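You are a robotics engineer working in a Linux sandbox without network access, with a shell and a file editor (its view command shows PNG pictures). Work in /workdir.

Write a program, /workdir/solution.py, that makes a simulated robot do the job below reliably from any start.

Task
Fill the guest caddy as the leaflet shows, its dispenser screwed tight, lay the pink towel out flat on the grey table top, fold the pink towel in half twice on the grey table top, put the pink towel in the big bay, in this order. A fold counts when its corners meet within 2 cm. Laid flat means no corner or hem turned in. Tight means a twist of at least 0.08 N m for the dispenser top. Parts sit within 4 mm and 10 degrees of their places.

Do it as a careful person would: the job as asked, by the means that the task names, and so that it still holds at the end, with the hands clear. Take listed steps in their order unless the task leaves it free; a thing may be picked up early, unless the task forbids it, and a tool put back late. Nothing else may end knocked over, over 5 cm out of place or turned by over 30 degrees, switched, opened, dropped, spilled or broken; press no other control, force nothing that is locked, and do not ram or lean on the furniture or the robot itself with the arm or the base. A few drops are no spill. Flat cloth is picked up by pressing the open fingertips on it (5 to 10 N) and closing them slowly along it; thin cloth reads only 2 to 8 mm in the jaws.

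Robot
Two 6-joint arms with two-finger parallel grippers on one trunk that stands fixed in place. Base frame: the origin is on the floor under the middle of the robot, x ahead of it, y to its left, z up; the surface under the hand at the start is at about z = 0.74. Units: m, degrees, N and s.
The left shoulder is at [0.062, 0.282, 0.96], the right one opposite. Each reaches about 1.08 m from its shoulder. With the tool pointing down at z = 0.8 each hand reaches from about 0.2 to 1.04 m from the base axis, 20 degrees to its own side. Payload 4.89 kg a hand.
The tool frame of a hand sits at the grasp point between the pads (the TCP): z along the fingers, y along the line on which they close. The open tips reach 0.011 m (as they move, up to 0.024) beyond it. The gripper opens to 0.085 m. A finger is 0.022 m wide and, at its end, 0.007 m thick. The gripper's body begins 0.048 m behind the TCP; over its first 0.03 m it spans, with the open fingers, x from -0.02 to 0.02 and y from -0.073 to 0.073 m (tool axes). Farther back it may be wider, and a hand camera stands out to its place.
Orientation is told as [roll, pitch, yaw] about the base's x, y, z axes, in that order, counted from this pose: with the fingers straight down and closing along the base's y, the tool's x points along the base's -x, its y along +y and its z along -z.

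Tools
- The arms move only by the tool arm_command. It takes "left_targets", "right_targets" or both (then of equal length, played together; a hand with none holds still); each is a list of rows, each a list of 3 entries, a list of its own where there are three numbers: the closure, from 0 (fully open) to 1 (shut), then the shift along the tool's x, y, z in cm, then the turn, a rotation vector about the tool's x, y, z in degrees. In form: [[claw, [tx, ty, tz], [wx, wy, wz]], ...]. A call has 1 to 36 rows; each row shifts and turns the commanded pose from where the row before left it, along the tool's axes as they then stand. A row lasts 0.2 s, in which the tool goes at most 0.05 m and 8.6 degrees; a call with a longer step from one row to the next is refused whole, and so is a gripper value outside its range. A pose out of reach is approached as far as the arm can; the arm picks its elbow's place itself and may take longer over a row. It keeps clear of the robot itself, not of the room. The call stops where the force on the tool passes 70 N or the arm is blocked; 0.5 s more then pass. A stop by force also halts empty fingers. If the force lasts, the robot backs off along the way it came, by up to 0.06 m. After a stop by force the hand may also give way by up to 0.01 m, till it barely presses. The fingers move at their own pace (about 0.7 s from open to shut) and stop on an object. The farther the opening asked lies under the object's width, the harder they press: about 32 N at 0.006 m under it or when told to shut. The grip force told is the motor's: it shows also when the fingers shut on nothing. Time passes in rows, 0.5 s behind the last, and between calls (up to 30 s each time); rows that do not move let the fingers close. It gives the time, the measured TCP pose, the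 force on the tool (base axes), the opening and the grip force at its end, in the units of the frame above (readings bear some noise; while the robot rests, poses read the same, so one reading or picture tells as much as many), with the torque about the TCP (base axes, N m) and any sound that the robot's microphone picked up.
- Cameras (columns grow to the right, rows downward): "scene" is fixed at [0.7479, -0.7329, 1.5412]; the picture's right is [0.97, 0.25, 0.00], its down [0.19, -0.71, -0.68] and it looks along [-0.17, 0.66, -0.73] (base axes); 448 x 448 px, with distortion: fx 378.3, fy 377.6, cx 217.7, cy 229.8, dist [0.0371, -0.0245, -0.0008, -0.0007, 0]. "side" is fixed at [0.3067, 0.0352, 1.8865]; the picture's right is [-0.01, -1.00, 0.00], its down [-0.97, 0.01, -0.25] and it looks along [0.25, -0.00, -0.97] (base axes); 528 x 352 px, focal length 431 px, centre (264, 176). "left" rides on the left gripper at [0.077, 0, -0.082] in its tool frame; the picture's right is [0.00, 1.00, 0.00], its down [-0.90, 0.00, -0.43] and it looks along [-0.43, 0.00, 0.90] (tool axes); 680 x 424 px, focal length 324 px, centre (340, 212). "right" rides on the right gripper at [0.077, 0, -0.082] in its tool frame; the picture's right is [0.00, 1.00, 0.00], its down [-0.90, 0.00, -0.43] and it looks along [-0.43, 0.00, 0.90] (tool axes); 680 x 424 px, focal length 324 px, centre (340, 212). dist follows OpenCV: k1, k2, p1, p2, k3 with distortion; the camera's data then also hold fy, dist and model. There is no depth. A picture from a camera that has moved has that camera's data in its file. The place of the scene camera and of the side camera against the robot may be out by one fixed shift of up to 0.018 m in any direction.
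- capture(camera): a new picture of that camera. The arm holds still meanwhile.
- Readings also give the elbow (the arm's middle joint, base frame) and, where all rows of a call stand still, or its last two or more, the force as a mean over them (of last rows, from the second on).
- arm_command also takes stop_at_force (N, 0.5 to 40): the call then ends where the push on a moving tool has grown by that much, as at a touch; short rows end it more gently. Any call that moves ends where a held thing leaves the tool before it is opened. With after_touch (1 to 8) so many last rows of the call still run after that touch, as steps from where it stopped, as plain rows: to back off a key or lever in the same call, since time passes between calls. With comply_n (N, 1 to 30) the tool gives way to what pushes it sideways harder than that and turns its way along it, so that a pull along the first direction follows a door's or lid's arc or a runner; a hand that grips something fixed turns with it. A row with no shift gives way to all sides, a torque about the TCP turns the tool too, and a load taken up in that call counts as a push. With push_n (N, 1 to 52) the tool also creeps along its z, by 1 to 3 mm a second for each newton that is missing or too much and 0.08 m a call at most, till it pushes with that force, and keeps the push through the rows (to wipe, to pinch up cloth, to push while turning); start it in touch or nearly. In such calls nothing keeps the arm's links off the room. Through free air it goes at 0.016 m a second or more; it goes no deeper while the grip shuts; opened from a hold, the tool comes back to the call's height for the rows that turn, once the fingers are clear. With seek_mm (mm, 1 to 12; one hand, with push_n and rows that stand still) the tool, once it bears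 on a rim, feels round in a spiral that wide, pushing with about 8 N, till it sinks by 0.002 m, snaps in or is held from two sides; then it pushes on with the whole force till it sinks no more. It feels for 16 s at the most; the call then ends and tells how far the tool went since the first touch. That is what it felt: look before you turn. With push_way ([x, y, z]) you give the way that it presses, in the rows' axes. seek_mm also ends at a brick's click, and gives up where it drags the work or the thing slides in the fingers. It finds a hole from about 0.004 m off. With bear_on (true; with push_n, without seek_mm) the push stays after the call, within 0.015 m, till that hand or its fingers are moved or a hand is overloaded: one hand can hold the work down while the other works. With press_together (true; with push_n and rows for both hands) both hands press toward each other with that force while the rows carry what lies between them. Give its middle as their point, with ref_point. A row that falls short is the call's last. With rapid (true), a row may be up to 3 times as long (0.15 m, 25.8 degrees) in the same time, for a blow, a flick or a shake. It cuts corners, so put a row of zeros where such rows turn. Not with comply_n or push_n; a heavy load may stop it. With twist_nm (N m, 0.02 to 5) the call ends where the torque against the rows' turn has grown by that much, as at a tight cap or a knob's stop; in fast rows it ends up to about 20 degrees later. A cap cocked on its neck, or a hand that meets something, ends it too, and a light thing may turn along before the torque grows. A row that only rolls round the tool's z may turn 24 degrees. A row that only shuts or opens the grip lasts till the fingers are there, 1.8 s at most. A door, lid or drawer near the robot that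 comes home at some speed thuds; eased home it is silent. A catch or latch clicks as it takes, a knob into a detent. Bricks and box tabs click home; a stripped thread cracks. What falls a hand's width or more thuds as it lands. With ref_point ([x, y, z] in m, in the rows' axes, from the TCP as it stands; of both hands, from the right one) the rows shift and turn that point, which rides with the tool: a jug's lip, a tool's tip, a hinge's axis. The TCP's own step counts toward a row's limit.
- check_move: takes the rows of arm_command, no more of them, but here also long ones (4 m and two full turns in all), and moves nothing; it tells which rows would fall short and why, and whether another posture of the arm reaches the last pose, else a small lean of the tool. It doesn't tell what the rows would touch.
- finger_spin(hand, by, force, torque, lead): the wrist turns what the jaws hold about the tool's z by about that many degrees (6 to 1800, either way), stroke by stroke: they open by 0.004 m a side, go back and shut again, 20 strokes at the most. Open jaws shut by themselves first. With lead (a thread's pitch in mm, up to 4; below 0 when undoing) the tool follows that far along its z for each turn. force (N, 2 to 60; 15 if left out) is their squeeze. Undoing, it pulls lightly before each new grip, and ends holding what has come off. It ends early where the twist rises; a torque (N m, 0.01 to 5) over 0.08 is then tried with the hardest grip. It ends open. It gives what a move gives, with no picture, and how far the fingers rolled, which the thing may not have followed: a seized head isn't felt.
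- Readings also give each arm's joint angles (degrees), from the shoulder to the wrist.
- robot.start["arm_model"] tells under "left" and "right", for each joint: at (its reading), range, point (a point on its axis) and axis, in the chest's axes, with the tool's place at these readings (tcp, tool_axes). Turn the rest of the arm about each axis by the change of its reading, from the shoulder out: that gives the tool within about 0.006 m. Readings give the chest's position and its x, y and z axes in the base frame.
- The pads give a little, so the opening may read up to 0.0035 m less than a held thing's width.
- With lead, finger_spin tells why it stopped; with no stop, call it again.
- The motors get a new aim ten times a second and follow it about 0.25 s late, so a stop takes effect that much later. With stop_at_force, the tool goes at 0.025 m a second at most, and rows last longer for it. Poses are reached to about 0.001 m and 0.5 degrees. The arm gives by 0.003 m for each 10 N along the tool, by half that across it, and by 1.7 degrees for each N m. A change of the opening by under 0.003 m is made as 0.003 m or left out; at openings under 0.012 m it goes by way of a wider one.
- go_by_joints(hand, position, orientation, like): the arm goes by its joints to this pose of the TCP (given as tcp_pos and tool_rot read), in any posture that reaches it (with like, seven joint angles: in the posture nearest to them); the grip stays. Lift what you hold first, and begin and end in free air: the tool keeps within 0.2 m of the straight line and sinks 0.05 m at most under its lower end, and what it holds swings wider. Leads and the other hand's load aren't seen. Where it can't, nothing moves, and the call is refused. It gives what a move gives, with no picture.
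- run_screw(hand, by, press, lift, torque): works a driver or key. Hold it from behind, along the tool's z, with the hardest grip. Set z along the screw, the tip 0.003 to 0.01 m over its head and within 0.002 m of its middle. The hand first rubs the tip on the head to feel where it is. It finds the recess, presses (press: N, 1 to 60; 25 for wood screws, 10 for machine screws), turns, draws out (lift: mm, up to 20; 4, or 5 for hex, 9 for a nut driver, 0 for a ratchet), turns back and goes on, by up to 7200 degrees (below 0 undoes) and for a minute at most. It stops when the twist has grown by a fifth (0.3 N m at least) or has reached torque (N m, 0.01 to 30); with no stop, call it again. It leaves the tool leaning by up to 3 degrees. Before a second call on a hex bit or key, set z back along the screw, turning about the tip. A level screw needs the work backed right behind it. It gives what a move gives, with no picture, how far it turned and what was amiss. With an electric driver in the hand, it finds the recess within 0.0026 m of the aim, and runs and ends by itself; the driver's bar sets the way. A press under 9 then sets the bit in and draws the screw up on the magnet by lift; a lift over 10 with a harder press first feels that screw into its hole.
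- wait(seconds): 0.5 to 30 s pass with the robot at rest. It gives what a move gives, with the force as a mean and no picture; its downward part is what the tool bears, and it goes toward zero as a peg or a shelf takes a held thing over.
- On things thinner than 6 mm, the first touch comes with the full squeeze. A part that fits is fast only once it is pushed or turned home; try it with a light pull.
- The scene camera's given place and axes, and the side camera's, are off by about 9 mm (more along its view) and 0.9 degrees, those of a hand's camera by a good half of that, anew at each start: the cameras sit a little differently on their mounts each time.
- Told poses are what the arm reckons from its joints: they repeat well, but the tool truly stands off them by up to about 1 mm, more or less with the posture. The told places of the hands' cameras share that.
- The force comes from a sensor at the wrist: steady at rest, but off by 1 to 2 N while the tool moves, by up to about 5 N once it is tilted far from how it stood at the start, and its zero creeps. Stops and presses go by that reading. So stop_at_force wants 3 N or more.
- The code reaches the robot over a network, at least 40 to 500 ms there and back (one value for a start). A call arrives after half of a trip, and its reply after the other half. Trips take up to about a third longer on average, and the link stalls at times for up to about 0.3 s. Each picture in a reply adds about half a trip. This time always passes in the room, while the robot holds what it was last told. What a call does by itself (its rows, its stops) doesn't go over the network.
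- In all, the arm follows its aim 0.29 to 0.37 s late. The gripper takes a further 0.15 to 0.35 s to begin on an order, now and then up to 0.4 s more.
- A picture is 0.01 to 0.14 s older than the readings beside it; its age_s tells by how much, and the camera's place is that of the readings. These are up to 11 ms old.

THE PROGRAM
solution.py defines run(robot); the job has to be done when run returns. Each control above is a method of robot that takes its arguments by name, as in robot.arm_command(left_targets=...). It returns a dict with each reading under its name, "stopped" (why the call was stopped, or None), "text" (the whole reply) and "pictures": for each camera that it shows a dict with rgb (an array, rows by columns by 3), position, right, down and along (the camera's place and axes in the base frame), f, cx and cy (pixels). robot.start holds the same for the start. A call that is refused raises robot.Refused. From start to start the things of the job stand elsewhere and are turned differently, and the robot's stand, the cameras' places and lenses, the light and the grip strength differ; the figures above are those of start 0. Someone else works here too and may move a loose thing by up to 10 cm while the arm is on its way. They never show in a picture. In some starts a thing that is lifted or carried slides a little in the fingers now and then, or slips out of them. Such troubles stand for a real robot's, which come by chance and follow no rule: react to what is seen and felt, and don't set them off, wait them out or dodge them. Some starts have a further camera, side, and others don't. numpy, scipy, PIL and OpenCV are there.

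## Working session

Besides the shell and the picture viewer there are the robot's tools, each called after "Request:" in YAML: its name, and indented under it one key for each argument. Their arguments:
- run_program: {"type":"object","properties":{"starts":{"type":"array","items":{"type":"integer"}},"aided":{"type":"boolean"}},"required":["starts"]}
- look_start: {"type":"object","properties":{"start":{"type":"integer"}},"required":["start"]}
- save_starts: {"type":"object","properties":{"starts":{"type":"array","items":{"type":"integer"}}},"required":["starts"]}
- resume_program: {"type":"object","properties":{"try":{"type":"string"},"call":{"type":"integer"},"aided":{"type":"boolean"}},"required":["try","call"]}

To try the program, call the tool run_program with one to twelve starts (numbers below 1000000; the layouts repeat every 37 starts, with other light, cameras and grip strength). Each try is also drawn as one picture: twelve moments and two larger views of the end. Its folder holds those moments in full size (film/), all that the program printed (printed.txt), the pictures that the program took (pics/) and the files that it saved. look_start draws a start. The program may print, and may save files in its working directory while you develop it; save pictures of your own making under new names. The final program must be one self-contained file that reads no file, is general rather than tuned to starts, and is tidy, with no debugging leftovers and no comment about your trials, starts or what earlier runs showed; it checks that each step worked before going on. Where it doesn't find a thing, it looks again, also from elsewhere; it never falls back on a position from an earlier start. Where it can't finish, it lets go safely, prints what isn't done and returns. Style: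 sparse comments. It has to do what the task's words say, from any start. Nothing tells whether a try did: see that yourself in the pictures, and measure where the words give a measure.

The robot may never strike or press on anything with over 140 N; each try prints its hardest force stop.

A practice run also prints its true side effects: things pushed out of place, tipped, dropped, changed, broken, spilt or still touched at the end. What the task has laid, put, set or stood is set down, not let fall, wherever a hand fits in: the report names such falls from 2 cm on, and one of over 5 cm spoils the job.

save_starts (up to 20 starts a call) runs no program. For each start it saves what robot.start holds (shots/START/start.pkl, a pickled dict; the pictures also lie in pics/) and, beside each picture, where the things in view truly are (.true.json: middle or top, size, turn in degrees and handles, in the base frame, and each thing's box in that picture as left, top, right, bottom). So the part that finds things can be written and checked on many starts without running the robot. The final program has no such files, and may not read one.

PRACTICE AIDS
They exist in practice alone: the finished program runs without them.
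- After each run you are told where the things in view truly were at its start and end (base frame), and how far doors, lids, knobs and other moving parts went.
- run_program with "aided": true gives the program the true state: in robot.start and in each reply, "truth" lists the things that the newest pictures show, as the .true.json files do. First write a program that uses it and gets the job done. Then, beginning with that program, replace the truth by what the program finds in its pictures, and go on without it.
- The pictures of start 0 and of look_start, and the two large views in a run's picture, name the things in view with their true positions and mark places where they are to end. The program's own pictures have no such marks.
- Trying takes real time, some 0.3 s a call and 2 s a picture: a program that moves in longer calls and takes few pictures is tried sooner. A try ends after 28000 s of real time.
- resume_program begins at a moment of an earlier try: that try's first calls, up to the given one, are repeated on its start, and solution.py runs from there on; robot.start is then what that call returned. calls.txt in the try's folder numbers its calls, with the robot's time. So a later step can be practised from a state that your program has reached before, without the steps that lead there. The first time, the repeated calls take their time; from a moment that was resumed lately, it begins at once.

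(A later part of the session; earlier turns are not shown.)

```bash
cd /workdir; cat src/a_dbg.py src/j_run.py src/x_all.py src/x_res.py src/x_towel.py; cut -c1-300 src/x_state.py; cat tools/build.sh; cat tools/mock.py; ls runs | head -3
```

```text
import time, pickle
from scipy.spatial.transform import Rotation
T0 = time.time()
_LOG = open('log.txt', 'w')
TRUTH = {}
NOW = [0.0]
NAMES = {'bottle': 'square dispenser bottle', 'jar': 'round guest jar', 'lid': 'wooden jar lid', 'holder': 'oblong soap holder', 'soap': 'yellow guest soap', 'pump': 'dispenser top', 'caddy': 'guest caddy'}
def _f(x):
    if isinstance(x, np.ndarray): return str(np.round(x, 1 if np.abs(x).max() > 3 else 3).tolist()).replace(' ', '')
    return '%.3f' % x if isinstance(x, (float, np.floating)) else x
def log(*a):
    print('%4.0f' % NOW[0], *[_f(x) for x in a], file=_LOG, flush=True)
def show(B, tag, h, goal=None):
    NOW[0] = B.reply['time_s']
    log(tag, h.side[0], h.p if goal is None else 'off ' + str(((h.p - goal) * 1000).round(1)), 'yaw %.0f' % yaw_of(h.R), 'F', h.force.round(1), 'gap %.1f' % (h.gap * 1000), (B.reply['stopped'] or '')[:160])
_N = [0]
def keep(job, hand, reply):
    NOW[0] = job.body.reply['time_s']
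    t = {t['name']: t for t in reply.get('truth', [])}
    TRUTH.clear(); TRUTH.update(t)
    p = dict(reply['pictures'][hand.side]); p['png'] = cv2.imencode('.png', p.pop('rgb'))[1]
    p.update(tag=_N[0], cam=hand.side, truth=t, tool=(hand.p, hand.R, hand.gap), time=NOW[0], fix=(hand.mount['fix'].p, hand.mount['fix'].R, hand.mount.get('grey')),
             parts={n: (q.p, q.R) for n, q in list(job.room.parts.items()) + [(k, getattr(job.room, k)) for k in ('caddy', 'board', 'leaflet')] if q})
    with open('views.pkl', 'ab') as f: pickle.dump(p, f)
    log('pic', _N[0], hand.side[0]); _N[0] += 1
def err(name, pose):
    t = TRUTH.get(NAMES[name])
    if not t: return ''
    s = CADDY if name == 'caddy' else SHAPES[name]
    return 'err %s tilt %.0f/%s' % (((pose((s.low + s.high) / 2) - t['centre']) * 1000).round(1), pose.tilt, t['tilt'])
V = {}
def towel_truth(tag=''):
    t = TRUTH.get('pink towel')
    if t:
        c = np.array(t['own_corners'])
        log('  T' + tag, c, t['lies_open'], t['top_z'], 'sides', np.array([norm(c[i] - c[(i + 1) % 4]) for i in range(4)]))
def towel_log(o):
    towel_truth()
    pose, half = o.box()
    log('  O', pose.p[:2], '%.1f' % pose.yaw, 2 * half, 'area %.3f' % o.share, 'whole' if o.whole else 'cut', 'FLAT' if o.is_flat() else '', ' '.join('%s:%.1f' % (_f(c.tip[:2]), c.fault) for c in o.corners if c.fault < 3))
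def peek(job):
    r = job.robot.capture(camera='scene')
    TRUTH.clear(); TRUTH.update({t['name']: t for t in r.get('truth', [])}); towel_truth('p')
def keep_start(robot):
    pickle.dump({k: v for k, v in robot.start.items() if k not in ('pictures', 'truth', 'text')}, open('start.pkl', 'wb'))
def which(p):
    t = TRUTH.get('pink towel')
    if not t: return -2
    d = np.linalg.norm((np.array(t['own_corners']) - p)[:, :2], axis=1)
    return d.argmin() if d.min() < 0.02 else -1
def true_corners():
    t = TRUTH.get('pink towel')
    if not t: return ''
    c = np.array(t['own_corners']); D = np.linalg.norm((c[:, None] - c[None])[..., :2], axis=2) * 1000
    return 'TRUE adj %.0f max %.0f' % (max(D[i, i - 1] for i in range(4)), D.max())
def attempt(left): pass


class Whole(Filling, Folding):
    def prepare(self):
        self.find_parts(self.survey())
        if self.ease_caddy():
            self.find_caddy(self.left)

    def clear_table(self):
        self.room.cloth[:] = 0
        self.make_room()

    def withdraw(self):
        """Leave nothing in the hands, and the hands clear of everything."""
        if any(h.held for h in self.hands):
            self.back_off()
        elif any(self.holds(h) for h in self.hands):
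            self.drop(in_place=True)
        if self.room.caddy:
            self.hover({})


def run(robot):
    job = Whole(robot)
    steps = [('find the things', job.prepare)]
    steps += [(f'fit the {name}', functools.partial(job.install, name)) for name in ORDER]
    steps += [('make room for the towel', job.clear_table), ('lay out, fold and stow the towel', job.put_away)]
    steps = steps[:variant(robot)]  #D
    try:
        while steps:
            steps[0][1]()
            steps.pop(0)
    except Failed as trouble:
        print(f'Stopped: {trouble}. Not done: {"; ".join(what for what, _ in steps)}.')
    try:
        job.withdraw()
    except Failed as trouble:
        print(f'The hands could not be drawn back: {trouble}.')

STARTS = {0.6272: 0, 0.5524: 3, 0.5497: 5, 0.5341: 9, 0.5473: 12, 0.5388: 14, 0.5803: 15, 0.6166: 16, 0.4156: 17, 0.5299: 21, 0.6664: 27, 0.5361: 33}
def variant(robot):
    s = STARTS.get(round(robot.start['right_tcp_pos'][0], 4), -1); k = list(STARTS.values()).index(s) if s >= 0 else 0
    V.update(collar=('seek', 'peck', 'drop')[k % 3], fast=480, slow=5, limit=680, recess=0.016, squares=2, sq=(0, -25)[k % 2], bay=(-45, -32)[k // 2 % 2],
             f1=dict(open=0.047, bias=0.001, drag=0.04, low=0.004, aside=(0.018, -0.018), recline=(60, 78)[k // 6]),
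             f2=dict(open=0.05, bias=(0.004, 0.003)[k // 3 % 2], drag=0.05, low=0.012, aside=(0.022, -0.031), recline=(45, 45, 60)[k % 3]))
    log(s, V)
    return 9
import traceback
def _install(self, name, real=Whole.install):
    try:
        if NOW[0] < 560: real(self, name)
    except Exception:
        log('CRASH', traceback.format_exc()); self.back_off()
Whole.install = _install

def run(robot):
    job = revive(robot)
    V.update(top=5, peel=0.036, short=0.004, sq=-25, sqo=0.065, sto=0.065, bay=-40, limit=1e9,
             f1=dict(open=0.047, bias=0.001, drag=0.04, low=0.004, aside=(0.018, -0.018), recline=60),
             f2=dict(open=0.05, bias=0.002, drag=0.05, low=0.012, aside=(0.022, -0.031), recline=45))
    job.room.parts.clear()
    job.make_room()
    for k in range(3):
        corner, slack = job.in_bay()
        top, front, side = job.top_corners(corner)
        log('APART bay', k, widest(top, front, side) * 1000, (corner.inverse()([top, front, side])[:, :2] * 1000).round(), slack, true_corners())
        if k < 2: job.jog(top, slack)
    job.loose = Pose(top, corner.R)
    job.reopen()
    job.outline(job.right, job.centre, 0.52)

STARTS = {0.4156: 17, 0.6687: 54, 0.6346: 91, 0.6242: 128, 0.6366: 165, 0.6336: 202, 0.6166: 16, 0.6458: 53, 0.4121: 90, 0.5361: 33, 0.5704: 70, 0.543: 107}
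def run(robot):
    job = Whole(robot)
    s = STARTS.get(round(robot.start['right_tcp_pos'][0], 4), 16); k = list(STARTS.values()).index(s)
    variant(k)
    log(s, V)
    job.survey()
    job.room.cloth[:] = 0
    try:
        job.ease_caddy()
        job.make_room()
        job.put_away()
    except Failed as e:
        log('END', e)
def variant(k):
    last = (0, 40)[k % 2]
    V.update(limit=200, recess=0.017, squares=1, wide=(0.0, 0.03)[k // 6],
             f1=dict(open=0.047, bias=0.001, drag=0.04, low=(0.004, 0.009)[k % 2], aside=(0.018, -0.018), last=last, recline=(60, 45, 60)[k // 2 % 3]),
             f2=dict(open=0.05, bias=0.005, drag=0.05, low=(0.012, 0.016)[k % 2], aside=(0.022, -0.031), last=last, recline=(80, 80, 60)[k // 2 % 3]))

STATE = {'start': {'stopped': None, 'time_s': 0.0, 'left_tcp_pos': [0.5857, 0.2358, 0.9961], 'left_tool_rot': [0.0, 0.0, 0.0], 'left_ft_force': [0.0, 0.0, 0.0], 'left_torque': [0.0, 0.0, 0.0], 'left_finger_gap': 0.0853, 'left_finger_force': 0.2, 'left_joint angles': [5.4, 10.1, 0.0, 100.9, 111.0, 90
class Proxy:
    def __init__(self, robot): self.robot, self.start = robot, STATE['start']
    def __getattr__(self, k): return getattr(self.robot, k)
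def revive(robot):
    job = Whole(Proxy(robot))
    job.body.call('wait', seconds=0.5)
    for h in (job.left, job.right):
        p, R, grey = STATE['fix'][h.side]
        h.mount.update(fix=Pose(p, np.array(R)), known=True)
        if grey is not None: h.mount['grey'] = np.array(grey)
        h.claw = claw_for(h.gap) if h.gap > 0.012 else 1.0
    for n, (p, R) in STATE['parts'].items():
        q = Pose(p, np.array(R))
        if n in ('caddy', 'board', 'leaflet'): setattr(job.room, n, q)
        else: job.room.parts[n] = q
    return job
#!/bin/sh
cd /workdir
if [ "$1" = final ]; then cat src/a_base.py src/[b-w]_*.py | grep -v '  #D$' > solution.py; else cat src/[a-w]_*.py $@ > solution.py; fi
python -m pyflakes solution.py 2>/dev/null | grep -v "multiple\|imported but" | head; python -m py_compile solution.py
exec(open('/workdir/tools/dev.py').read()); exec(open('/workdir/src/x_all.py').read())
from tr import truth
class Mock:
    class Refused(Exception): pass
    def __init__(self,s):
        self.start=pickle.load(open(f'shots/{s}/start.pkl','rb')); self.H={k:Hand(k,self.start) for k in('left','right')}; self.t=0; self.polys=[]; self.n=0
    def reply(self):
        r=dict(self.start); r.update(stopped=None,time_s=self.t,text='')
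        for k,h in self.H.items():
            e=Rotation.from_matrix(h.R@DOWN).as_euler('xyz',degrees=True)
            r[k+'_tcp_pos']=h.p.tolist(); r[k+'_tool_rot']=e.tolist(); r[k+'_finger_gap']=max(0.008,0.0852*(1-h.claw))
        return r
    def arm_command(self,left_targets=None,right_targets=None,**o):
        self.n+=1; n=len(left_targets or right_targets); assert 1<=n<=36; self.t+=0.2*n+0.9; bad=set()
        for i in range(n):
            if 'after_touch' in o and i<n-1 and norm(self.H['left'].p-self.H['right'].p)>self.lengths[0]: continue
            for k,rows in(('left',left_targets),('right',right_targets)):
                if not rows: continue
                c,t,w=rows[i]; h=self.H[k]; assert norm(t)<=(15 if 'rapid' in o else 5) and norm(w)<=8.6 and 0<=c<=1
                h.p=h.p+h.R@vec(*t)/100; h.R=h.R@rot(w); h.claw=c
                if not h.reaches(h.pose): bad.add((k,'reach',tuple(h.p.round(2).tolist()),round(yaw_of(h.R))))
                if h.pose(0,0,tip_reach(0.0852*(1-c)))[2]<TABLE+0.002: bad.add((k,'table'))
                cl=h.pose(gripper_cloud(max(0.008,0.0852*(1-c))))
                for nm,(sh,po) in zip(('walls','board','post','easel')+tuple(room.parts),room.solids()):
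                    d=sh.distance(po.inverse()(cl))
                    if self.n>8 and d<0.003 and not(nm=='board' and d>-0.01): bad.add((k,nm,round(float(d),3)))
            for z in(0,-0.12,-0.24):
                d=norm(self.H['left'].pose(0,0,z)-self.H['right'].pose(0,0,z))
                if d<0.14: bad.add(('close',round(d,2)))
        if 'after_touch' in o: self.lengths.pop(0)
        if bad: print('  call',self.n,sorted(bad,key=str)[:3],len(bad))
        return self.reply()
    def poly(self):
        import traceback
        names=[f.name for f in traceback.extract_stack()]
        for n in names[::-1]:
            if n in self.polys:
                p=self.polys[n]; return p.pop(0) if len(p)>1 else p[0]
    def capture(self,camera):
        if camera=='scene': return {}
        h=self.H[camera]; im=np.full((424,680,3),150,np.uint8); cam=h.pose@CAMERA
        q=(np.array([at(p,CLOTH) for p in self.poly()])-cam.p)@cam.R; uv=q[:,:2]/q[:,2:]*323.7+[339.5,211.5]
        cv2.fillPoly(im,[(uv*8).astype(np.int32)],(235,150,130),cv2.LINE_AA,3)
        return {'pictures':{camera:dict(rgb=im,f=323.7,cx=340,cy=212)}}
def keep(*a): pass
def keep_start(*a): pass
import io,contextlib,traceback
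def log(*a):
    if a[0]=='pair': print('   ',*[_f(x) for x in a])
for s,f in eval(sys.argv[1]):
    r=Mock(s); J=Whole(r); T=truth(s); room=J.room; k=f
    STARTS=dict([(-i,-i-2) for i in range(k)]+[(round(r.start['right_tcp_pos'][0],4),s)]); variant(r); V['squares']=1; V['recess']=-1
    room.caddy=Pose(at(T['guest caddy']['centre'],.74)); t=T['guest set board']; room.board=Pose(at(t['centre'],.74),rz(wrap(t['yaw']+90,180)))
    t=T['caddy leaflet']; room.leaflet=Pose(at(t['centre'],.74),rz(t['yaw']+90))@Pose([-.0965,0,0])
    for h in(J.left,J.right): h.mount['known']=True
    J.ease_caddy(); J.make_room(); room.parts.update({n:room.goal(n) for n in WELL_X}); room.parts.update({n:room.goal(n)@Pose([0,0,0],rz(180)) for n in SEATS}); print('start',s,J.centre.round(3),round(J.near,3),round(J.far,3),np.round(J.free_band(),3)); c=J.centre; st=min(J.far-0.035,c[0]+0.15); P=lambda *a:[c[:2]+p for p in a]
    flat=P((0.135,0.206),(-0.135,0.206),(-0.135,-0.206),(0.135,-0.206)); g=c[0]+0.135-min(J.far-0.05,c[0]+0.115); strip=P((0.135-g,0.206),(-g,0.2),(-g,-0.2),(0.135-g,-0.206))
    r.polys=dict(spread=[P((0.1,0.1),(0.1,-0.02),(-0.05,-0.1),(-0.1,0),(0,0.1)),P((0.135,0.206),(-0.05,0.2),(-0.135,0.1),(-0.135,-0.206),(0.135,-0.206)) if f%2 else P((-0.135,0.206),(0.05,0.2),(0.135,0.1),(0.135,-0.206),(-0.135,-0.206)),flat],
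      trail=[P((0,-0.06),(0.08,0.02),(0.05,0.4),(-0.05,0.4),(-0.08,0.02))],
      take_flap=[[(st-0.07,c[1]-0.08),(st-0.25,c[1]-0.23),(st-0.25,c[1]+0.23),(st-0.07,c[1]+0.08),(st-0.13,c[1])]],
      halve=[[p+(0,0.03) for p in P((0.135,0.105),(-0.135,0.105),(-0.135,-0.105),(0.135,-0.105))],[p+(min(J.far-0.025,max(c[0]+0.11,0.57))-0.11-c[0],0.03) for p in P((0.073,0.108),(-0.073,0.108),(-0.073,-0.108),(0.073,-0.108))]],stow=[P((0.135,0.5),(0,0.5),(0,0.3),(0.135,0.3))])
    fx=min(J.far-0.03,max(c[0]+0.15,0.66))-0.11-c[0]
    r.polys['behold']=[[p+(0,0.04) for p in P((0.141,0.108),(-0.141,0.108),(-0.141,-0.108),(0.141,-0.108))],[p+(fx,0.04) for p in P((0.076,0.108),(-0.076,0.108),(-0.076,-0.108),(0.076,-0.108))]]
    r.polys['views']=r.polys['recess']=r.polys['behold'][1:]; r.polys['is_stowed']=[room.caddy(frame(0.11,0.075,y=BAY_Y))]
    Outline.right_flap_on_top=lambda s: f%3==0
    r.lengths=[0.46,0.35,0.35,0.35,0.35]
    if len(sys.argv)>2: r.polys['spread']=[flat]
    try: J.put_away()
    except Failed as e: print('  FAILED',e,[f.name for f in traceback.extract_tb(e.__traceback__)])
    print('  time',r.t,'calls',r.n,len(r.polys))
003_start1
004_start0
005_start0
```

Request:
resume_program:
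  try: "026_start70"
  call: 124
  aided: true

```text
start 70: the program ran to its end; ended at 423 s after 62 calls; force stops 0; side effects: none; picture: runs/031_start70/film.png
truly, at the start (base frame, m): square dispenser bottle middle [0.522, -0.487, 0.794], turned 77.0 degrees; round guest jar middle [0.616, -0.445, 0.779], turned 93.0 degrees; wooden jar lid middle [0.616, -0.355, 0.763], turned 93.0 degrees; oblong soap holder middle [0.793, -0.347, 0.757], turned 65.0 degrees; yellow guest soap middle [0.698, -0.464, 0.764], turned -96.0 degrees; dispenser top middle [0.43, -0.325, 0.762], turned -155.0 degrees; pink towel middle [0.618, -0.184, 0.759], its own corners [[0.652, -0.306, 0.745], [0.736, -0.185, 0.743], [0.746, -0.079, 0.744], [0.601, -0.272, 0.794]], 32% lying open; grey table top top [0.795, -0.05, 0.74], turned -90.0 degrees; big bay top [0.595, 0.186, 0.746], turned -90.0 degrees; guest caddy middle [0.595, 0.23, 0.755], turned -90.0 degrees; guest set board middle [0.608, -0.401, 0.782], turned -87.0 degrees; caddy leaflet middle [0.907, -0.043, 0.873], turned -77.0 degrees
truly, at the end (base frame, m): square dispenser bottle middle [0.514, -0.51, 0.794], turned 73.0 degrees; round guest jar middle [0.61, -0.474, 0.779], turned 90.0 degrees; wooden jar lid middle [0.615, -0.385, 0.763], turned 90.0 degrees; oblong soap holder middle [0.79, -0.377, 0.757], turned 75.0 degrees; yellow guest soap middle [0.691, -0.496, 0.764], turned -98.0 degrees; dispenser top middle [0.44, -0.332, 0.759], turned -82.0 degrees; pink towel middle [0.635, -0.081, 0.753], its own corners [[0.582, -0.101, 0.743], [0.726, -0.285, 0.748], [0.705, 0.092, 0.743], [0.445, 0.034, 0.765]], 44% lying open; grey table top top [0.795, -0.05, 0.74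], turned -90.0 degrees; big bay top [0.596, 0.219, 0.746], turned -90.0 degrees; guest caddy middle [0.596, 0.263, 0.755], turned -90.0 degrees; caddy leaflet middle [0.907, -0.043, 0.873], turned -77.0 degrees
```

```bash
cd /workdir; cat runs/031_start70/printed.txt; cut -c1-260 runs/031_start70/log.txt
```

```text
   0 zone 0.415 0.769 -0.345 0.123 [0.589,-0.111,0.74] 0.003
 296 pic 0 l
 296   T [[0.688,0.166,0.761],[0.686,0.167,0.755],[0.674,0.135,0.749],[0.697,0.18,0.767]] 0.260 0.785 sides [0.006,0.035,0.054,0.018]
 296   O [0.592,0.215] -4.9 [0.222,0.164] area 0.266 whole  [0.483,0.171]:1.4 [0.677,0.132]:2.0 [0.697,0.289]:0.8 [0.494,0.306]:1.5
 296 stowed 1.000 0.266 [-0.112,-0.133,0.025] [0.108,0.041,0.025]
 299 pic 1 l
 299   T [[0.688,0.166,0.761],[0.686,0.167,0.755],[0.674,0.135,0.749],[0.697,0.18,0.767]] 0.260 0.785 sides [0.006,0.035,0.054,0.018]
 299   O [0.647,0.218] -0.6 [0.106,0.163] area 0.137 cut  [0.672,0.136]:2.3 [0.693,0.299]:1.1
 299 APART bay 0 53.661 [[7.0,9.0],[1.0,0.0],[-45.0,24.0]] 0.019 TRUE adj 51 max 51
 304 jog l off [ 0.5 -0.   1.6] yaw 0 F [-0.2,-0.3,2.3] gap 50.4 
 305 jog l off [0.  5.4 0.8] yaw 0 F [-1.6,-1.2,2.3] gap 50.8 
 305   Tp [[0.688,0.166,0.761],[0.686,0.168,0.755],[0.673,0.135,0.748],[0.697,0.181,0.767]] 0.260 0.785 sides [0.007,0.036,0.055,0.018]
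 309 pic 2 l
 309   T [[0.688,0.166,0.761],[0.687,0.168,0.755],[0.674,0.135,0.749],[0.697,0.181,0.767]] 0.260 0.785 sides [0.006,0.036,0.054,0.018]
 309   O [0.594,0.221] -4.9 [0.221,0.154] area 0.264 whole  [0.483,0.173]:1.1 [0.669,0.137]:2.4 [0.698,0.29]:0.6 [0.494,0.307]:1.2
 309 stowed 1.000 0.264 [-0.111,-0.126,0.025] [0.108,0.042,0.025]
 312 pic 3 l
 312   T [[0.688,0.166,0.761],[0.687,0.168,0.755],[0.674,0.135,0.749],[0.697,0.181,0.767]] 0.260 0.785 sides [0.006,0.036,0.054,0.018]
 312   O [0.642,0.218] -0.3 [0.114,0.162] area 0.148 cut  [0.672,0.137]:2.3 [0.694,0.298]:1.1
 312 APART bay 1 54.051 [[12.0,17.0],[5.0,7.0],[-40.0,32.0]] 0.019 TRUE adj 51 max 51
 316 jog l off [0.7 0.5 1.4] yaw 0 F [-1.4,-0.2,2.3] gap 50.4 stopped in row 9 (left hand): the force on the tool changed by as much as was asked; the commanded pose now lies on the row's line, as far along as the tool got
 318 jog l off [1.  5.1 1.4] yaw 0 F [-1.1,-1.3,0.8] gap 50.4 
 318   Tp [[0.689,0.166,0.761],[0.687,0.168,0.755],[0.674,0.135,0.748],[0.697,0.181,0.767]] 0.260 0.785 sides [0.007,0.036,0.055,0.018]
 322 pic 4 l
 322   T [[0.689,0.166,0.761],[0.687,0.168,0.755],[0.674,0.135,0.749],[0.697,0.181,0.767]] 0.260 0.785 sides [0.007,0.036,0.054,0.018]
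 322   O [0.595,0.221] -5.0 [0.224,0.153] area 0.265 whole  [0.484,0.172]:1.2 [0.698,0.289]:0.8 [0.495,0.307]:1.3
 322 stowed 1.000 0.265 [-0.11,-0.126,0.025] [0.113,0.043,0.025]
 324 pic 5 l
 324   T [[0.689,0.166,0.761],[0.687,0.168,0.755],[0.674,0.135,0.749],[0.697,0.181,0.767]] 0.260 0.785 sides [0.007,0.036,0.054,0.018]
 324   O [0.642,0.219] -0.8 [0.117,0.162] area 0.151 cut  [0.673,0.138]:1.9 [0.694,0.299]:0.9
 324 APART bay 2 55.279 [[-44.0,32.0],[5.0,7.0],[-40.0,33.0]] 0.019 TRUE adj 51 max 51
 335 pinch 36 c3 l off [-14.9  -0.1 -11.1] yaw -90 F [3.8,0.3,5.9] gap 6.4 
 335   at l [654.1,207.0,762.2]
 336 carry l off [-2.2 -0.1 -2.9] yaw -90 F [0.0,-0.6,-0.8] gap 4.0 
 336   Tp [[0.676,0.171,0.761],[0.675,0.171,0.755],[0.673,0.135,0.749],[0.661,0.182,0.794]] 0.250 0.811 sides [0.006,0.037,0.066,0.038]
 342 carry l off [-1.3  0.4 -1.1] yaw 45 F [1.6,0.8,-0.8] gap 4.0 
 345 carry l off [-1.2 -0.4  1.3] yaw 45 F [-0.5,-0.6,-0.3] gap 4.0 
 348 pic 6 r
 348   T [[0.633,-0.001,0.743],[0.618,-0.15,0.752],[0.559,0.197,0.803],[0.594,0.176,1.002]] 0.280 1.018 sides [0.15,0.356,0.203,0.316]
 348   O [0.587,0.016] 5.5 [0.16,0.335] area 0.342 cut  
 348 last 0.409
 348 trailing [0.619,-0.149,0.743] 3.107 0.409
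 355 carry l off [ 2.1 -0.9 -1.4] yaw 90 F [1.6,0.5,-1.5] gap 4.0 
 361 carry l off [ 0.7 -0.3 -0.9] yaw 90 F [-0.1,-0.6,-0.1] gap 4.0 
 364 pic 7 r
 364   T [[0.609,0.006,0.743],[0.62,-0.133,0.747],[0.519,0.157,0.806],[0.58,0.173,0.999]] 0.350 1.015 sides [0.139,0.313,0.203,0.307]
 364   O [0.597,0.026] 8.7 [0.206,0.315] area 0.427 cut  [0.499,-0.022]:1.8 [0.621,-0.132]:0.9
 364 last 0.395
 364 trailing [0.621,-0.132,0.743] 0.898 0.395
 375 pinch 44 c1 r off [-16.7  14.2  -4.4] yaw 50 F [2.0,-1.0,6.9] gap 6.8 
 375   at r [593.1,-85.0,743.0]
 378 carry l off [ 0.6  0.3 -0.1] yaw 45 F [-0.4,-0.3,-1.0] gap 3.6 
 378 carry r off [ 0.1 -0.3 -3.9] yaw 45 F [0.1,0.9,-0.7] gap 6.4 
 378 diagonal 0.478 -1.000
 378   Tp [[0.576,-0.205,0.854],[0.591,-0.371,1.005],[0.563,-0.031,0.849],[0.595,0.146,1.009]] 0.250 1.031 sides [0.225,0.375,0.241,0.384]
 388 carry l off [1.6 0.8 0.7] yaw 45 F [0.4,-2.8,0.5] gap 4.0 
 388 carry r off [ 0.7 -1.4  0. ] yaw 45 F [0.5,3.9,0.1] gap 6.8 
 389 carry l off [0.  0.5 0.2] yaw 45 F [-0.2,0.8,2.5] gap 3.6 
 394 pic 8 l
 394   T [[0.585,-0.259,0.744],[0.487,-0.409,0.773],[0.587,-0.09,0.743],[0.507,0.067,0.743]] 0.370 0.800 sides [0.182,0.336,0.176,0.335]
 394   O [0.517,-0.172] -0.3 [0.137,0.482] area 0.373 cut  [0.586,-0.261]:0.5 [0.588,-0.088]:0.7 [0.508,0.072]:1.2
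 405 pinch 44 c2 l off [-12.  -17.   -4.2] yaw -38 F [1.0,1.5,7.1] gap 6.8 
 405   at l [543.3,-118.2,743.2]
 408 carry l off [ 1.2 -0.6 -2.5] yaw -0 F [-0.6,-0.4,-0.5] gap 6.0 
 408 carry r off [-1.3 -1.6 -0.4] yaw 90 F [0.7,0.8,-0.5] gap 6.4 
 408 edge length 0.339 [0, -90]
 408   Tp [[0.403,-0.108,0.898],[0.401,-0.294,1.014],[0.402,0.066,1.008],[0.358,0.054,0.797]] 0.170 1.039 sides [0.219,0.36,0.216,0.196]
 417 carry l off [0.4 0.4 0.6] yaw 0 F [-1.0,0.1,-0.3] gap 6.4 
 417 carry r off [-0.2  0.4  0.9] yaw 90 F [-0.2,1.0,0.4] gap 6.4 
 423 pic 9 r
 423   T [[0.582,-0.101,0.743],[0.726,-0.285,0.748],[0.705,0.092,0.743],[0.445,0.034,0.765]] 0.440 0.781 sides [0.234,0.378,0.267,0.194]
 423   O [0.665,-0.061] 36.5 [0.247,0.439] area 0.456 whole  [0.695,-0.303]:1.5 [0.729,-0.291]:1.8 [0.705,0.094]:0.9
```

View /workdir/runs/031_start70/film.png

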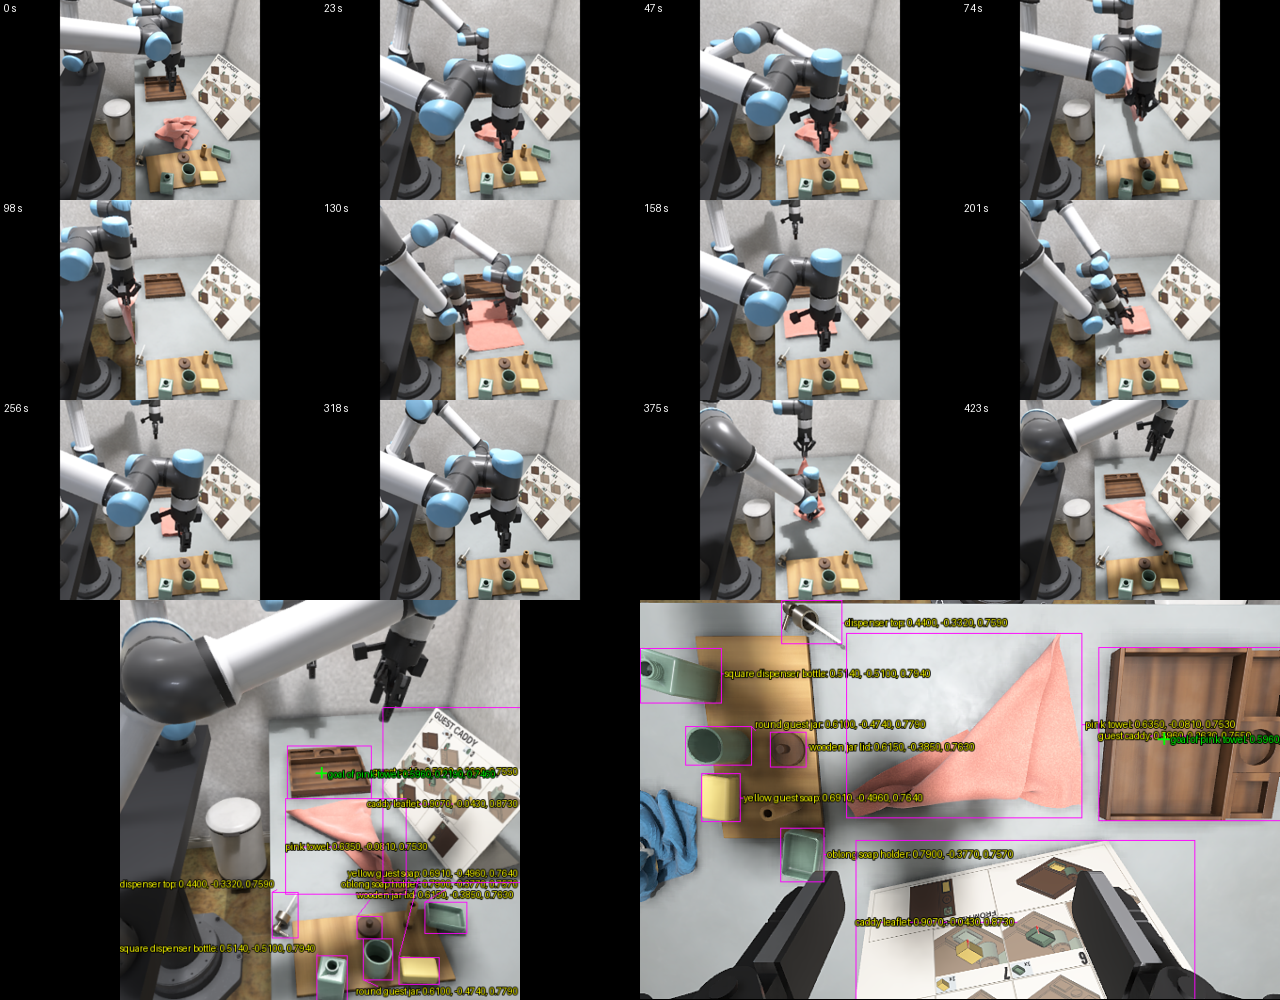

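```bash
cd /workdir; cat src/g_outline.py; cat tools/pv.py; python tools/pv.py v/a.png 2 1 031_start70:296-325
```

```text
LONG, SHORT = 0.412, 0.27
CLOTH = TABLE + 0.003


class Corner:
    def __init__(self, tip, inward, fault):
        self.tip, self.inward, self.fault = tip, inward, fault


class Outline:
    """The towel's border in one picture, taken to lie on the level z."""

    def __init__(self, view, z, around, radius):
        self.view = view
        places = view.ground(np.dstack(np.meshgrid(*map(np.arange, view.size))), z)
        mask = np.uint8((view.colour('pink') * view.clear > 0.5) & (np.linalg.norm(places[..., :2] - around[:2], axis=2) < radius))
        mask = cv2.morphologyEx(cv2.medianBlur(mask, 3), cv2.MORPH_CLOSE, np.ones((3, 3), np.uint8))
        blobs = [b for b in cv2.findContours(mask, cv2.RETR_EXTERNAL, cv2.CHAIN_APPROX_NONE)[0] if cv2.contourArea(b) > 600]
        if not blobs:
            raise Failed('the towel is not to be seen')
        loop = view.ground(gaussian_filter1d(max(blobs, key=cv2.contourArea)[:, 0].astype(float), 1.2, axis=0, mode='wrap'), z)
        area = np.cross(loop, np.roll(loop, -1, axis=0))[:, 2].sum() / 2
        self.points = resample(loop if area > 0 else loop[::-1], 0.002)[0]
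        self.share, self.middle = abs(area) / (LONG * SHORT), self.points.mean(axis=0)
        self.real = sample(cv2.erode(view.clear, np.ones((7, 7), np.uint8)), view.project(self.points)) > 0.9
        self.whole = self.real.mean() > 0.98
        behind, ahead = (np.roll(self.points, n, axis=0) - self.points for n in (10, -10))
        inner = np.degrees(np.arctan2(np.cross(ahead, behind)[:, 2], (ahead * behind).sum(axis=1))) % 360
        sharpest = (inner < 135) & (inner == minimum_filter1d(inner, 21, mode='wrap'))
        self.corners = [self.corner(k) for k in np.flatnonzero(sharpest & (minimum_filter1d(self.real, 15, mode='wrap') > 0))]

    def corner(self, k):
        """The corner at a border point; its fault tells how unlike a corner of the hem it looks."""
        lines, crooked = [], 0
        for s in (1, -1):
            arm = self.points.take(k + s * np.arange(3, 20), axis=0, mode='wrap')
            middle = arm.mean(axis=0)
            _, sizes, axes = np.linalg.svd(arm - middle)
            lines.append((middle, axes[0] * np.sign(axes[0] @ (arm[-1] - arm[0]))))
            crooked += sizes[1] / 4
        (p, a), (q, b) = lines
        meet = p + a * np.linalg.lstsq(np.c_[a, -b], q - p, rcond=None)[0][0]
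        blunt = norm(meet - self.points[k])
        inward = unit(np.cross(UP, a - b) + a + b)
        return Corner(meet if blunt < 0.005 else self.points[k], inward, abs(angle(a, b) - 90) / 20 + blunt / 0.006 + crooked / 0.002)

    def awkwardness(self, corner, way):
        """Low for a clean corner that stands out from the heap, if possible this way."""
        return corner.fault + angle(corner.inward, self.middle - corner.tip) / 45 - (corner.tip - self.middle) @ way / 0.08

    def tip(self, way):
        """The corner that stands out farthest this way."""
        k = np.where(self.real, self.points @ way, -9).argmax()
        near = [c for c in self.corners if norm(c.tip - self.points[k]) < 0.02]
        return min(near, key=lambda c: c.fault) if near else self.corner(k)

    def seam(self, start, way):
        """How clearly an edge runs on over the cloth from a place, about this way."""
        along, across = np.arange(0.012, 0.075, 0.002)[:, None, None], np.arange(-0.012, 0.0121, 0.001)[:, None]
        best = 0
        for turn in range(-14, 15, 2):
            d = rz(turn) @ way
            light = sample(self.view.light, self.view.project(start + along * d + across * np.cross(UP, d)))
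            sharp = light - gaussian_filter1d(light, 3, axis=1)
            best = max(best, np.abs(np.median(sharp, axis=0))[5:-5].max())
        return best

    def near(self, corner, turn):
        """Of the border near a pose, the point that stands out farthest at this bearing from its x."""
        points = self.points[self.real & (np.linalg.norm((self.points - corner.p)[:, :2], axis=1) < 0.07)]
        if len(points) < 20:
            raise Failed('the towel has been moved')
        return points[(points @ (corner.R @ heading(turn))).argmax()]

    def stack(self, corner):
        """Of the layers' corners near this one (x across the hems, y across the side): the uppermost, the foremost, the outermost."""
        points = corner.inverse()(self.points[self.real])
        front, side = (corner.inverse()(self.near(corner, a)) for a in (17, 81))
        xs, ys = front[0] + np.arange(-0.06, 0.0061, 0.0005), -np.arange(0.018, 0.065, 0.0015)[:, None]
        slopes, edges = np.arange(-0.24, 0.25, 0.03), []
        for slope in slopes:
            places = np.dstack(np.broadcast_arrays(xs + slope * ys, side[1] + ys, 0.006))
            steps = gaussian_filter1d(sample(self.view.light, self.view.project(corner(places))), 1.2, axis=1, order=1)
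            steps = np.median(steps, axis=0)
            edges.append(np.abs(steps - median_filter(steps, 21)))
        edge = np.max(edges, axis=0)
        self.dbg = edge  #D
        k = next((k for k in range(8, len(xs)) if 0.016 + 2 * np.median(edge[:60]) < edge[k] == edge[k - 7:k + 8].max()), len(xs) - 13)
        beside = points[(points[:, 0] < xs[k]) & (points[:, 0] > xs[k] - 0.008), 1].max(initial=side[1] - 0.015)
        return np.array([(xs[k] + slopes[np.argmax(edges, axis=0)[k]] * (beside - side[1]), beside - 0.0015, 0), front - (0.001, 0.001, 0), side - (0, 0.0015, 0)])

    def right_flap_on_top(self):
        """Of the towel doubled along its diagonal, which flap lies uppermost."""
        right, left = self.tip(heading(-25)), self.tip(heading(25))
        between = self.points[(self.points[:, 1] > right.tip[1]) & (self.points[:, 1] < left.tip[1]) & self.real
                              & (self.points[:, 0] > min(left.tip[0], right.tip[0]) - 0.09)]
        if len(between) < 15:
            return True
        notch = between[((between - right.tip) @ np.cross(left.tip - right.tip, UP)).argmin()]
        return self.seam(notch, unit(notch - right.tip)) > self.seam(notch, unit(notch - left.tip))

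    def box(self):
        """The enclosing rectangle: its pose, with x away from the robot, and its half sizes."""
        centre, size, turn = cv2.minAreaRect(np.float32(self.points[:, :2]))
        yaw = wrap(turn, 90)
        return Pose(at(centre, self.middle[2]), rz(yaw)), vec(*size[::1 if round((turn - yaw) / 90) % 2 == 0 else -1]) / 2

    def four(self):
        """The corners nearest to those of the rectangle: far left, near left, near right, far right."""
        pose, half = self.box()
        return [self.tip(pose.R @ unit(np.sign(p))) for p in frame(*half)]

    def is_flat(self):
        corners = self.four()
        tips = np.array([c.tip for c in corners])
        sides = np.linalg.norm(tips - np.roll(tips, -1, axis=0), axis=1) / (SHORT, LONG, SHORT, LONG)
        return (self.whole and (np.abs(sides - 1) < (0.04, 0.055) * 2).all() and max(c.fault for c in corners) < 2.2 and self.share > 0.99)

    def is_oblong(self, least, most):
        """Whether it fills a rectangle of a size between these."""
        size = 2 * self.box()[1]
        return self.whole and (size > least).all() and (size < most).all() and self.share * LONG * SHORT > 0.905 * size.prod()
import sys; sys.path.insert(0,'/workdir/tools')
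from data import *; from mont import montage
# usage: pv.py out cols scale run:t0-t1[:cam] ...
ims=[]
for a in sys.argv[4:]:
    run,rng,*cam=a.split(':'); t0,t1=map(float,rng.split('-'))
    for p in load(run):
        if t0<=p['time']<=t1 and (not cam or p['cam'][0]==cam[0]):
            im=bgr(p).copy(); cv2.putText(im,'%s %d'%(run[9:],p['time']),(5,25),0,0.9,(0,255,255),2); ims.append(im)
cols=int(sys.argv[2]); s=float(sys.argv[3])
ims=[cv2.resize(i,None,fx=s,fy=s,interpolation=cv2.INTER_AREA) for i in ims]
ims+=[ims[0]*0]*(-len(ims)%cols)
cv2.imwrite(sys.argv[1],np.vstack([np.hstack(ims[k:k+cols]) for k in range(0,len(ims),cols)]))
```

View /workdir/v/a.png

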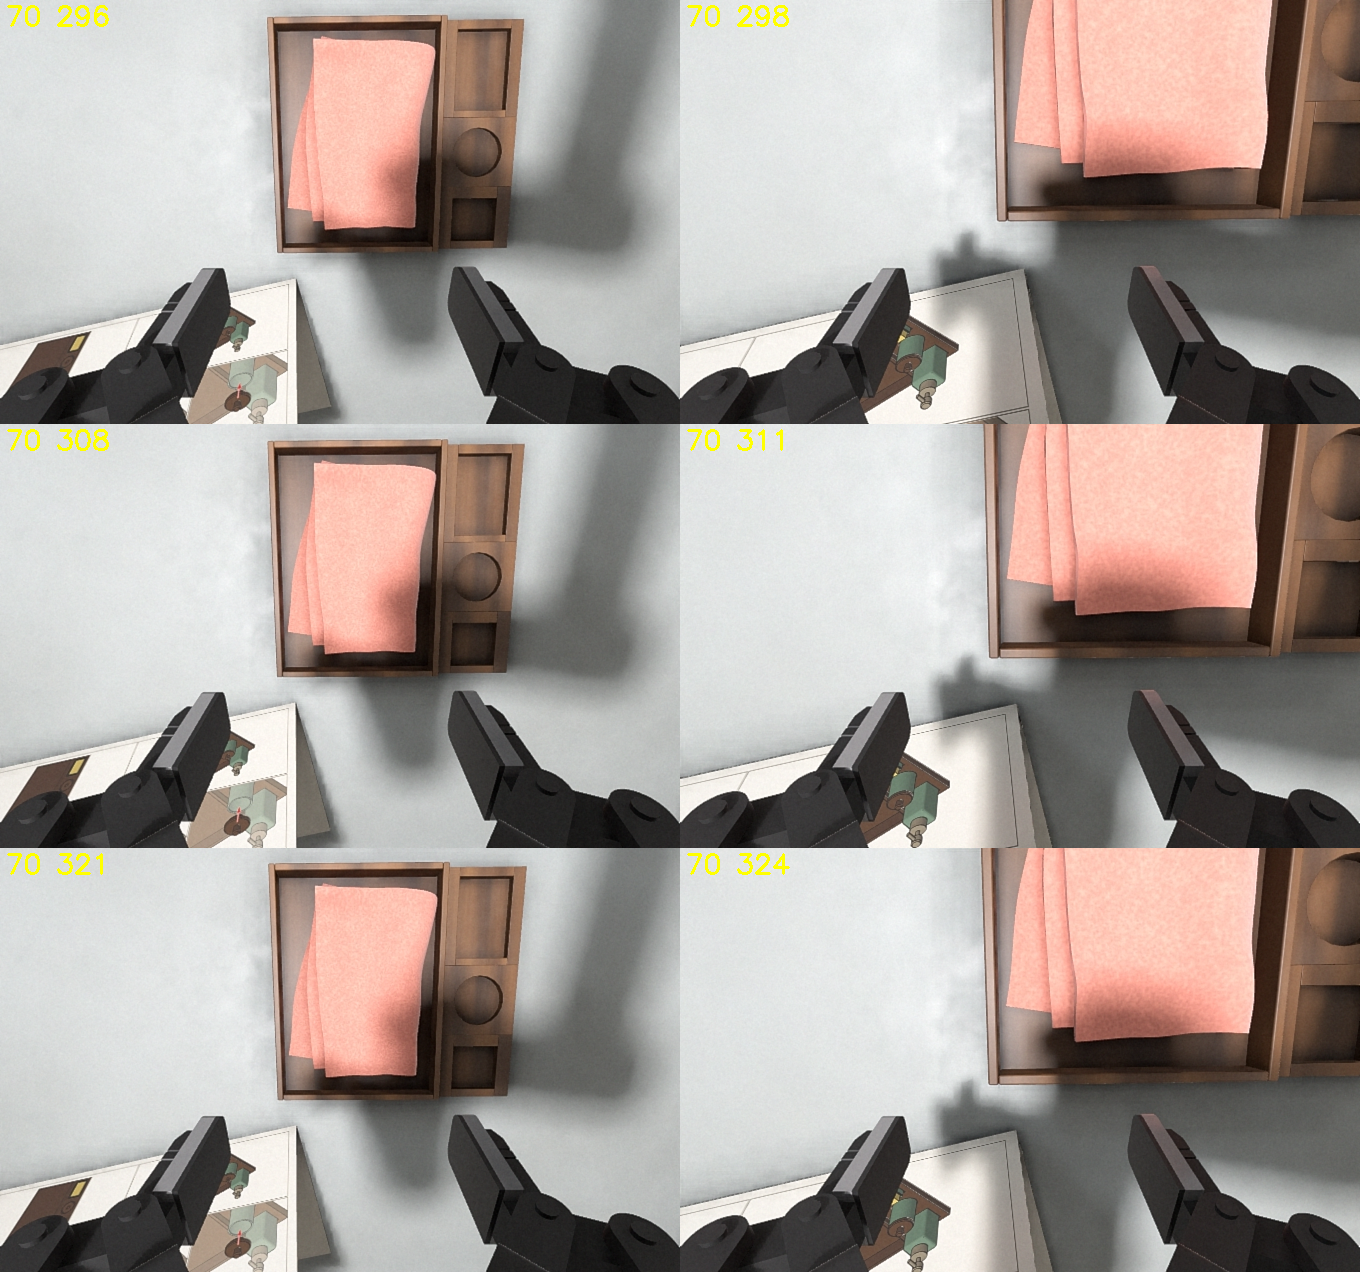

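```bash
cd /workdir; cat tools/t6.py; cd tools; python t6.py 2>&1 | tail -30
```

```text
from dev import *
import glob as _g
rows=[]; E=[]
for run in sys.argv[1:]:
  for d in sorted(_g.glob(f'runs/{run}_start*')):
    Vs=views8(d[5:])
    for v in Vs:
        t=v.raw['truth'].get('pink towel')
        if not t: continue
        c=np.array(t['own_corners']); D=np.linalg.norm((c[:,None]-c[None])[...,:2],axis=2); m=c.mean(0)
        if D.max()>0.06 or c[:,2].max()>0.785 or unit(v.eye-m)[2]<0.9 or norm(v.eye-m)>float(os.environ.get('R',0.3)) or not v.sees(m[None])[0]: continue
        bay=c[:,2].min()>0.7465
        z=(0.746 if bay else 0.74)+0.019
        corner=Pose(at(m,z),rz(-90 if bay else 0))
        o=Outline(v,z,m,0.3); P=o.stack(corner); c=corner.inverse()(c[np.argsort(c[:,2])])
        est=max(norm((a-b)[:2]) for a in P for b in P); tf=max(norm((c[3]-q)[:2]) for q in c if q[0]>=c[3,0]-0.001 or q[1]>c[3,1])
        print(d[9:],v.tag,'bay' if bay else 'tab','el %.0f'%angle(v.eye-m,UP),'Terr',((P[0]-c[3])[:2]*1000).round(0),'est %.0f true %.0f max %.0f'%(est*1000,tf*1000,D.max()*1000),'edge med %.4f'%np.median(o.dbg[:60]), [ '%.3f'%o.dbg[k] for k in range(1,len(o.dbg)-1) if o.dbg[k]==o.dbg[max(0,k-5):k+6].max() and o.dbg[k]>2*np.median(o.dbg[:60])])
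        E.append(est-tf)
print(np.mean(E),np.std(E))
numpy/_core/fromnumeric.py:3860: RuntimeWarning: Mean of empty slice.
  return _methods._mean(a, axis=axis, dtype=dtype,
numpy/_core/_methods.py:144: RuntimeWarning: invalid value encountered in scalar divide
  ret = ret.dtype.type(ret / rcount)
numpy/_core/_methods.py:222: RuntimeWarning: Degrees of freedom <= 0 for slice
  ret = _var(a, axis=axis, dtype=dtype, out=out, ddof=ddof,
numpy/_core/_methods.py:180: RuntimeWarning: invalid value encountered in divide
  arrmean = um.true_divide(arrmean, div, out=arrmean,
numpy/_core/_methods.py:214: RuntimeWarning: invalid value encountered in scalar divide
  ret = ret.dtype.type(ret / rcount)
nan nan
```

```bash
cd /workdir/tools; python t6.py 024 025 026 027 028 031 2>&1 | tail -70
```

```text
start90 15 tab el 14 Terr [-3. 15.] est 35 true 34 max 46 edge med 0.0038 ['0.112', '0.061']
start90 17 tab el 17 Terr [26. 16.] est 62 true 35 max 46 edge med 0.0047 ['0.016', '0.013', '0.031', '0.010']
start0 58 tab el 16 Terr [1. 1.] est 21 true 22 max 22 edge med 0.0030 ['0.042', '0.205']
start0 61 tab el 15 Terr [-1.  1.] est 33 true 17 max 32 edge med 0.0024 ['0.041', '0.190', '0.033']
start0 64 tab el 16 Terr [-0.  1.] est 23 true 21 max 21 edge med 0.0027 ['0.033', '0.203']
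start0 66 bay el 16 Terr [-4.  2.] est 29 true 23 max 23 edge med 0.0043 ['0.122', '0.046', '0.055']
start0 67 bay el 10 Terr [-2.  1.] est 29 true 23 max 23 edge med 0.0039 ['0.009', '0.139', '0.156', '0.193']
start0 68 bay el 20 Terr [-1.  0.] est 33 true 23 max 23 edge med 0.0039 ['0.147', '0.128', '0.203']
start14 57 tab el 17 Terr [ 1. -0.] est 18 true 17 max 25 edge med 0.0034 ['0.007', '0.051', '0.193']
start14 60 tab el 18 Terr [-0.  0.] est 18 true 17 max 17 edge med 0.0043 ['0.059', '0.220']
start14 62 bay el 21 Terr [-1.  2.] est 16 true 11 max 18 edge med 0.0046 ['0.010', '0.010', '0.092', '0.067']
start14 63 bay el 8 Terr [6. 0.] est 20 true 11 max 18 edge med 0.0045 ['0.182']
start14 64 bay el 22 Terr [-1.  1.] est 15 true 11 max 18 edge med 0.0042 ['0.102', '0.321']
start15 60 tab el 16 Terr [-1.  1.] est 21 true 22 max 28 edge med 0.0035 ['0.093', '0.184']
start15 63 tab el 17 Terr [-1.  0.] est 19 true 19 max 19 edge med 0.0030 ['0.118', '0.161']
start15 66 tab el 16 Terr [-1. -1.] est 25 true 29 max 29 edge med 0.0038 ['0.082', '0.206']
start15 68 bay el 17 Terr [-1. -1.] est 33 true 27 max 33 edge med 0.0053 ['0.095', '0.028', '0.052', '0.072']
start15 69 bay el 8 Terr [-0.  0.] est 27 true 27 max 33 edge med 0.0054 ['0.125', '0.109', '0.253']
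start15 70 bay el 20 Terr [ 1. -0.] est 33 true 27 max 33 edge med 0.0054 ['0.078', '0.113', '0.237']
start17 71 tab el 17 Terr [1. 1.] est 18 true 20 max 21 edge med 0.0037 ['0.059', '0.190']
start17 73 bay el 19 Terr [1. 2.] est 19 true 19 max 19 edge med 0.0049 ['0.155', '0.020', '0.109']
start17 74 bay el 9 Terr [0. 2.] est 21 true 19 max 19 edge med 0.0051 ['0.161', '0.354']
start17 75 bay el 21 Terr [-1.  2.] est 21 true 19 max 19 edge med 0.0036 ['0.114', '0.198']
start21 56 tab el 17 Terr [ 0. -1.] est 18 true 18 max 18 edge med 0.0036 ['0.098', '0.132', '0.049']
start21 59 tab el 17 Terr [-0. -1.] est 17 true 16 max 16 edge med 0.0037 ['0.148', '0.108', '0.033']
start21 61 bay el 20 Terr [3. 0.] est 9 true 3 max 15 edge med 0.0041 ['0.018', '0.039', '0.057']
start21 62 bay el 9 Terr [ 1. -1.] est 1 true 3 max 15 edge med 0.0038 ['0.199']
start21 63 bay el 22 Terr [ 6. -2.] est 8 true 3 max 15 edge med 0.0034 ['0.007', '0.333']
start5 58 tab el 16 Terr [-1.  0.] est 35 true 34 max 34 edge med 0.0035 ['0.053', '0.008', '0.247', '0.048']
start70 1 bay el 5 Terr [ 49. -15.] est 54 true 51 max 51 edge med 0.0205 ['0.048', '0.054', '0.185']
start70 3 bay el 5 Terr [ 50. -14.] est 54 true 51 max 51 edge med 0.0182 ['0.044', '0.048', '0.195']
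start70 5 bay el 5 Terr [-6.  1.] est 55 true 51 max 51 edge med 0.0188 ['0.058', '0.047', '0.049', '0.181']
0.003572515576541801 0.005733334814325951
```

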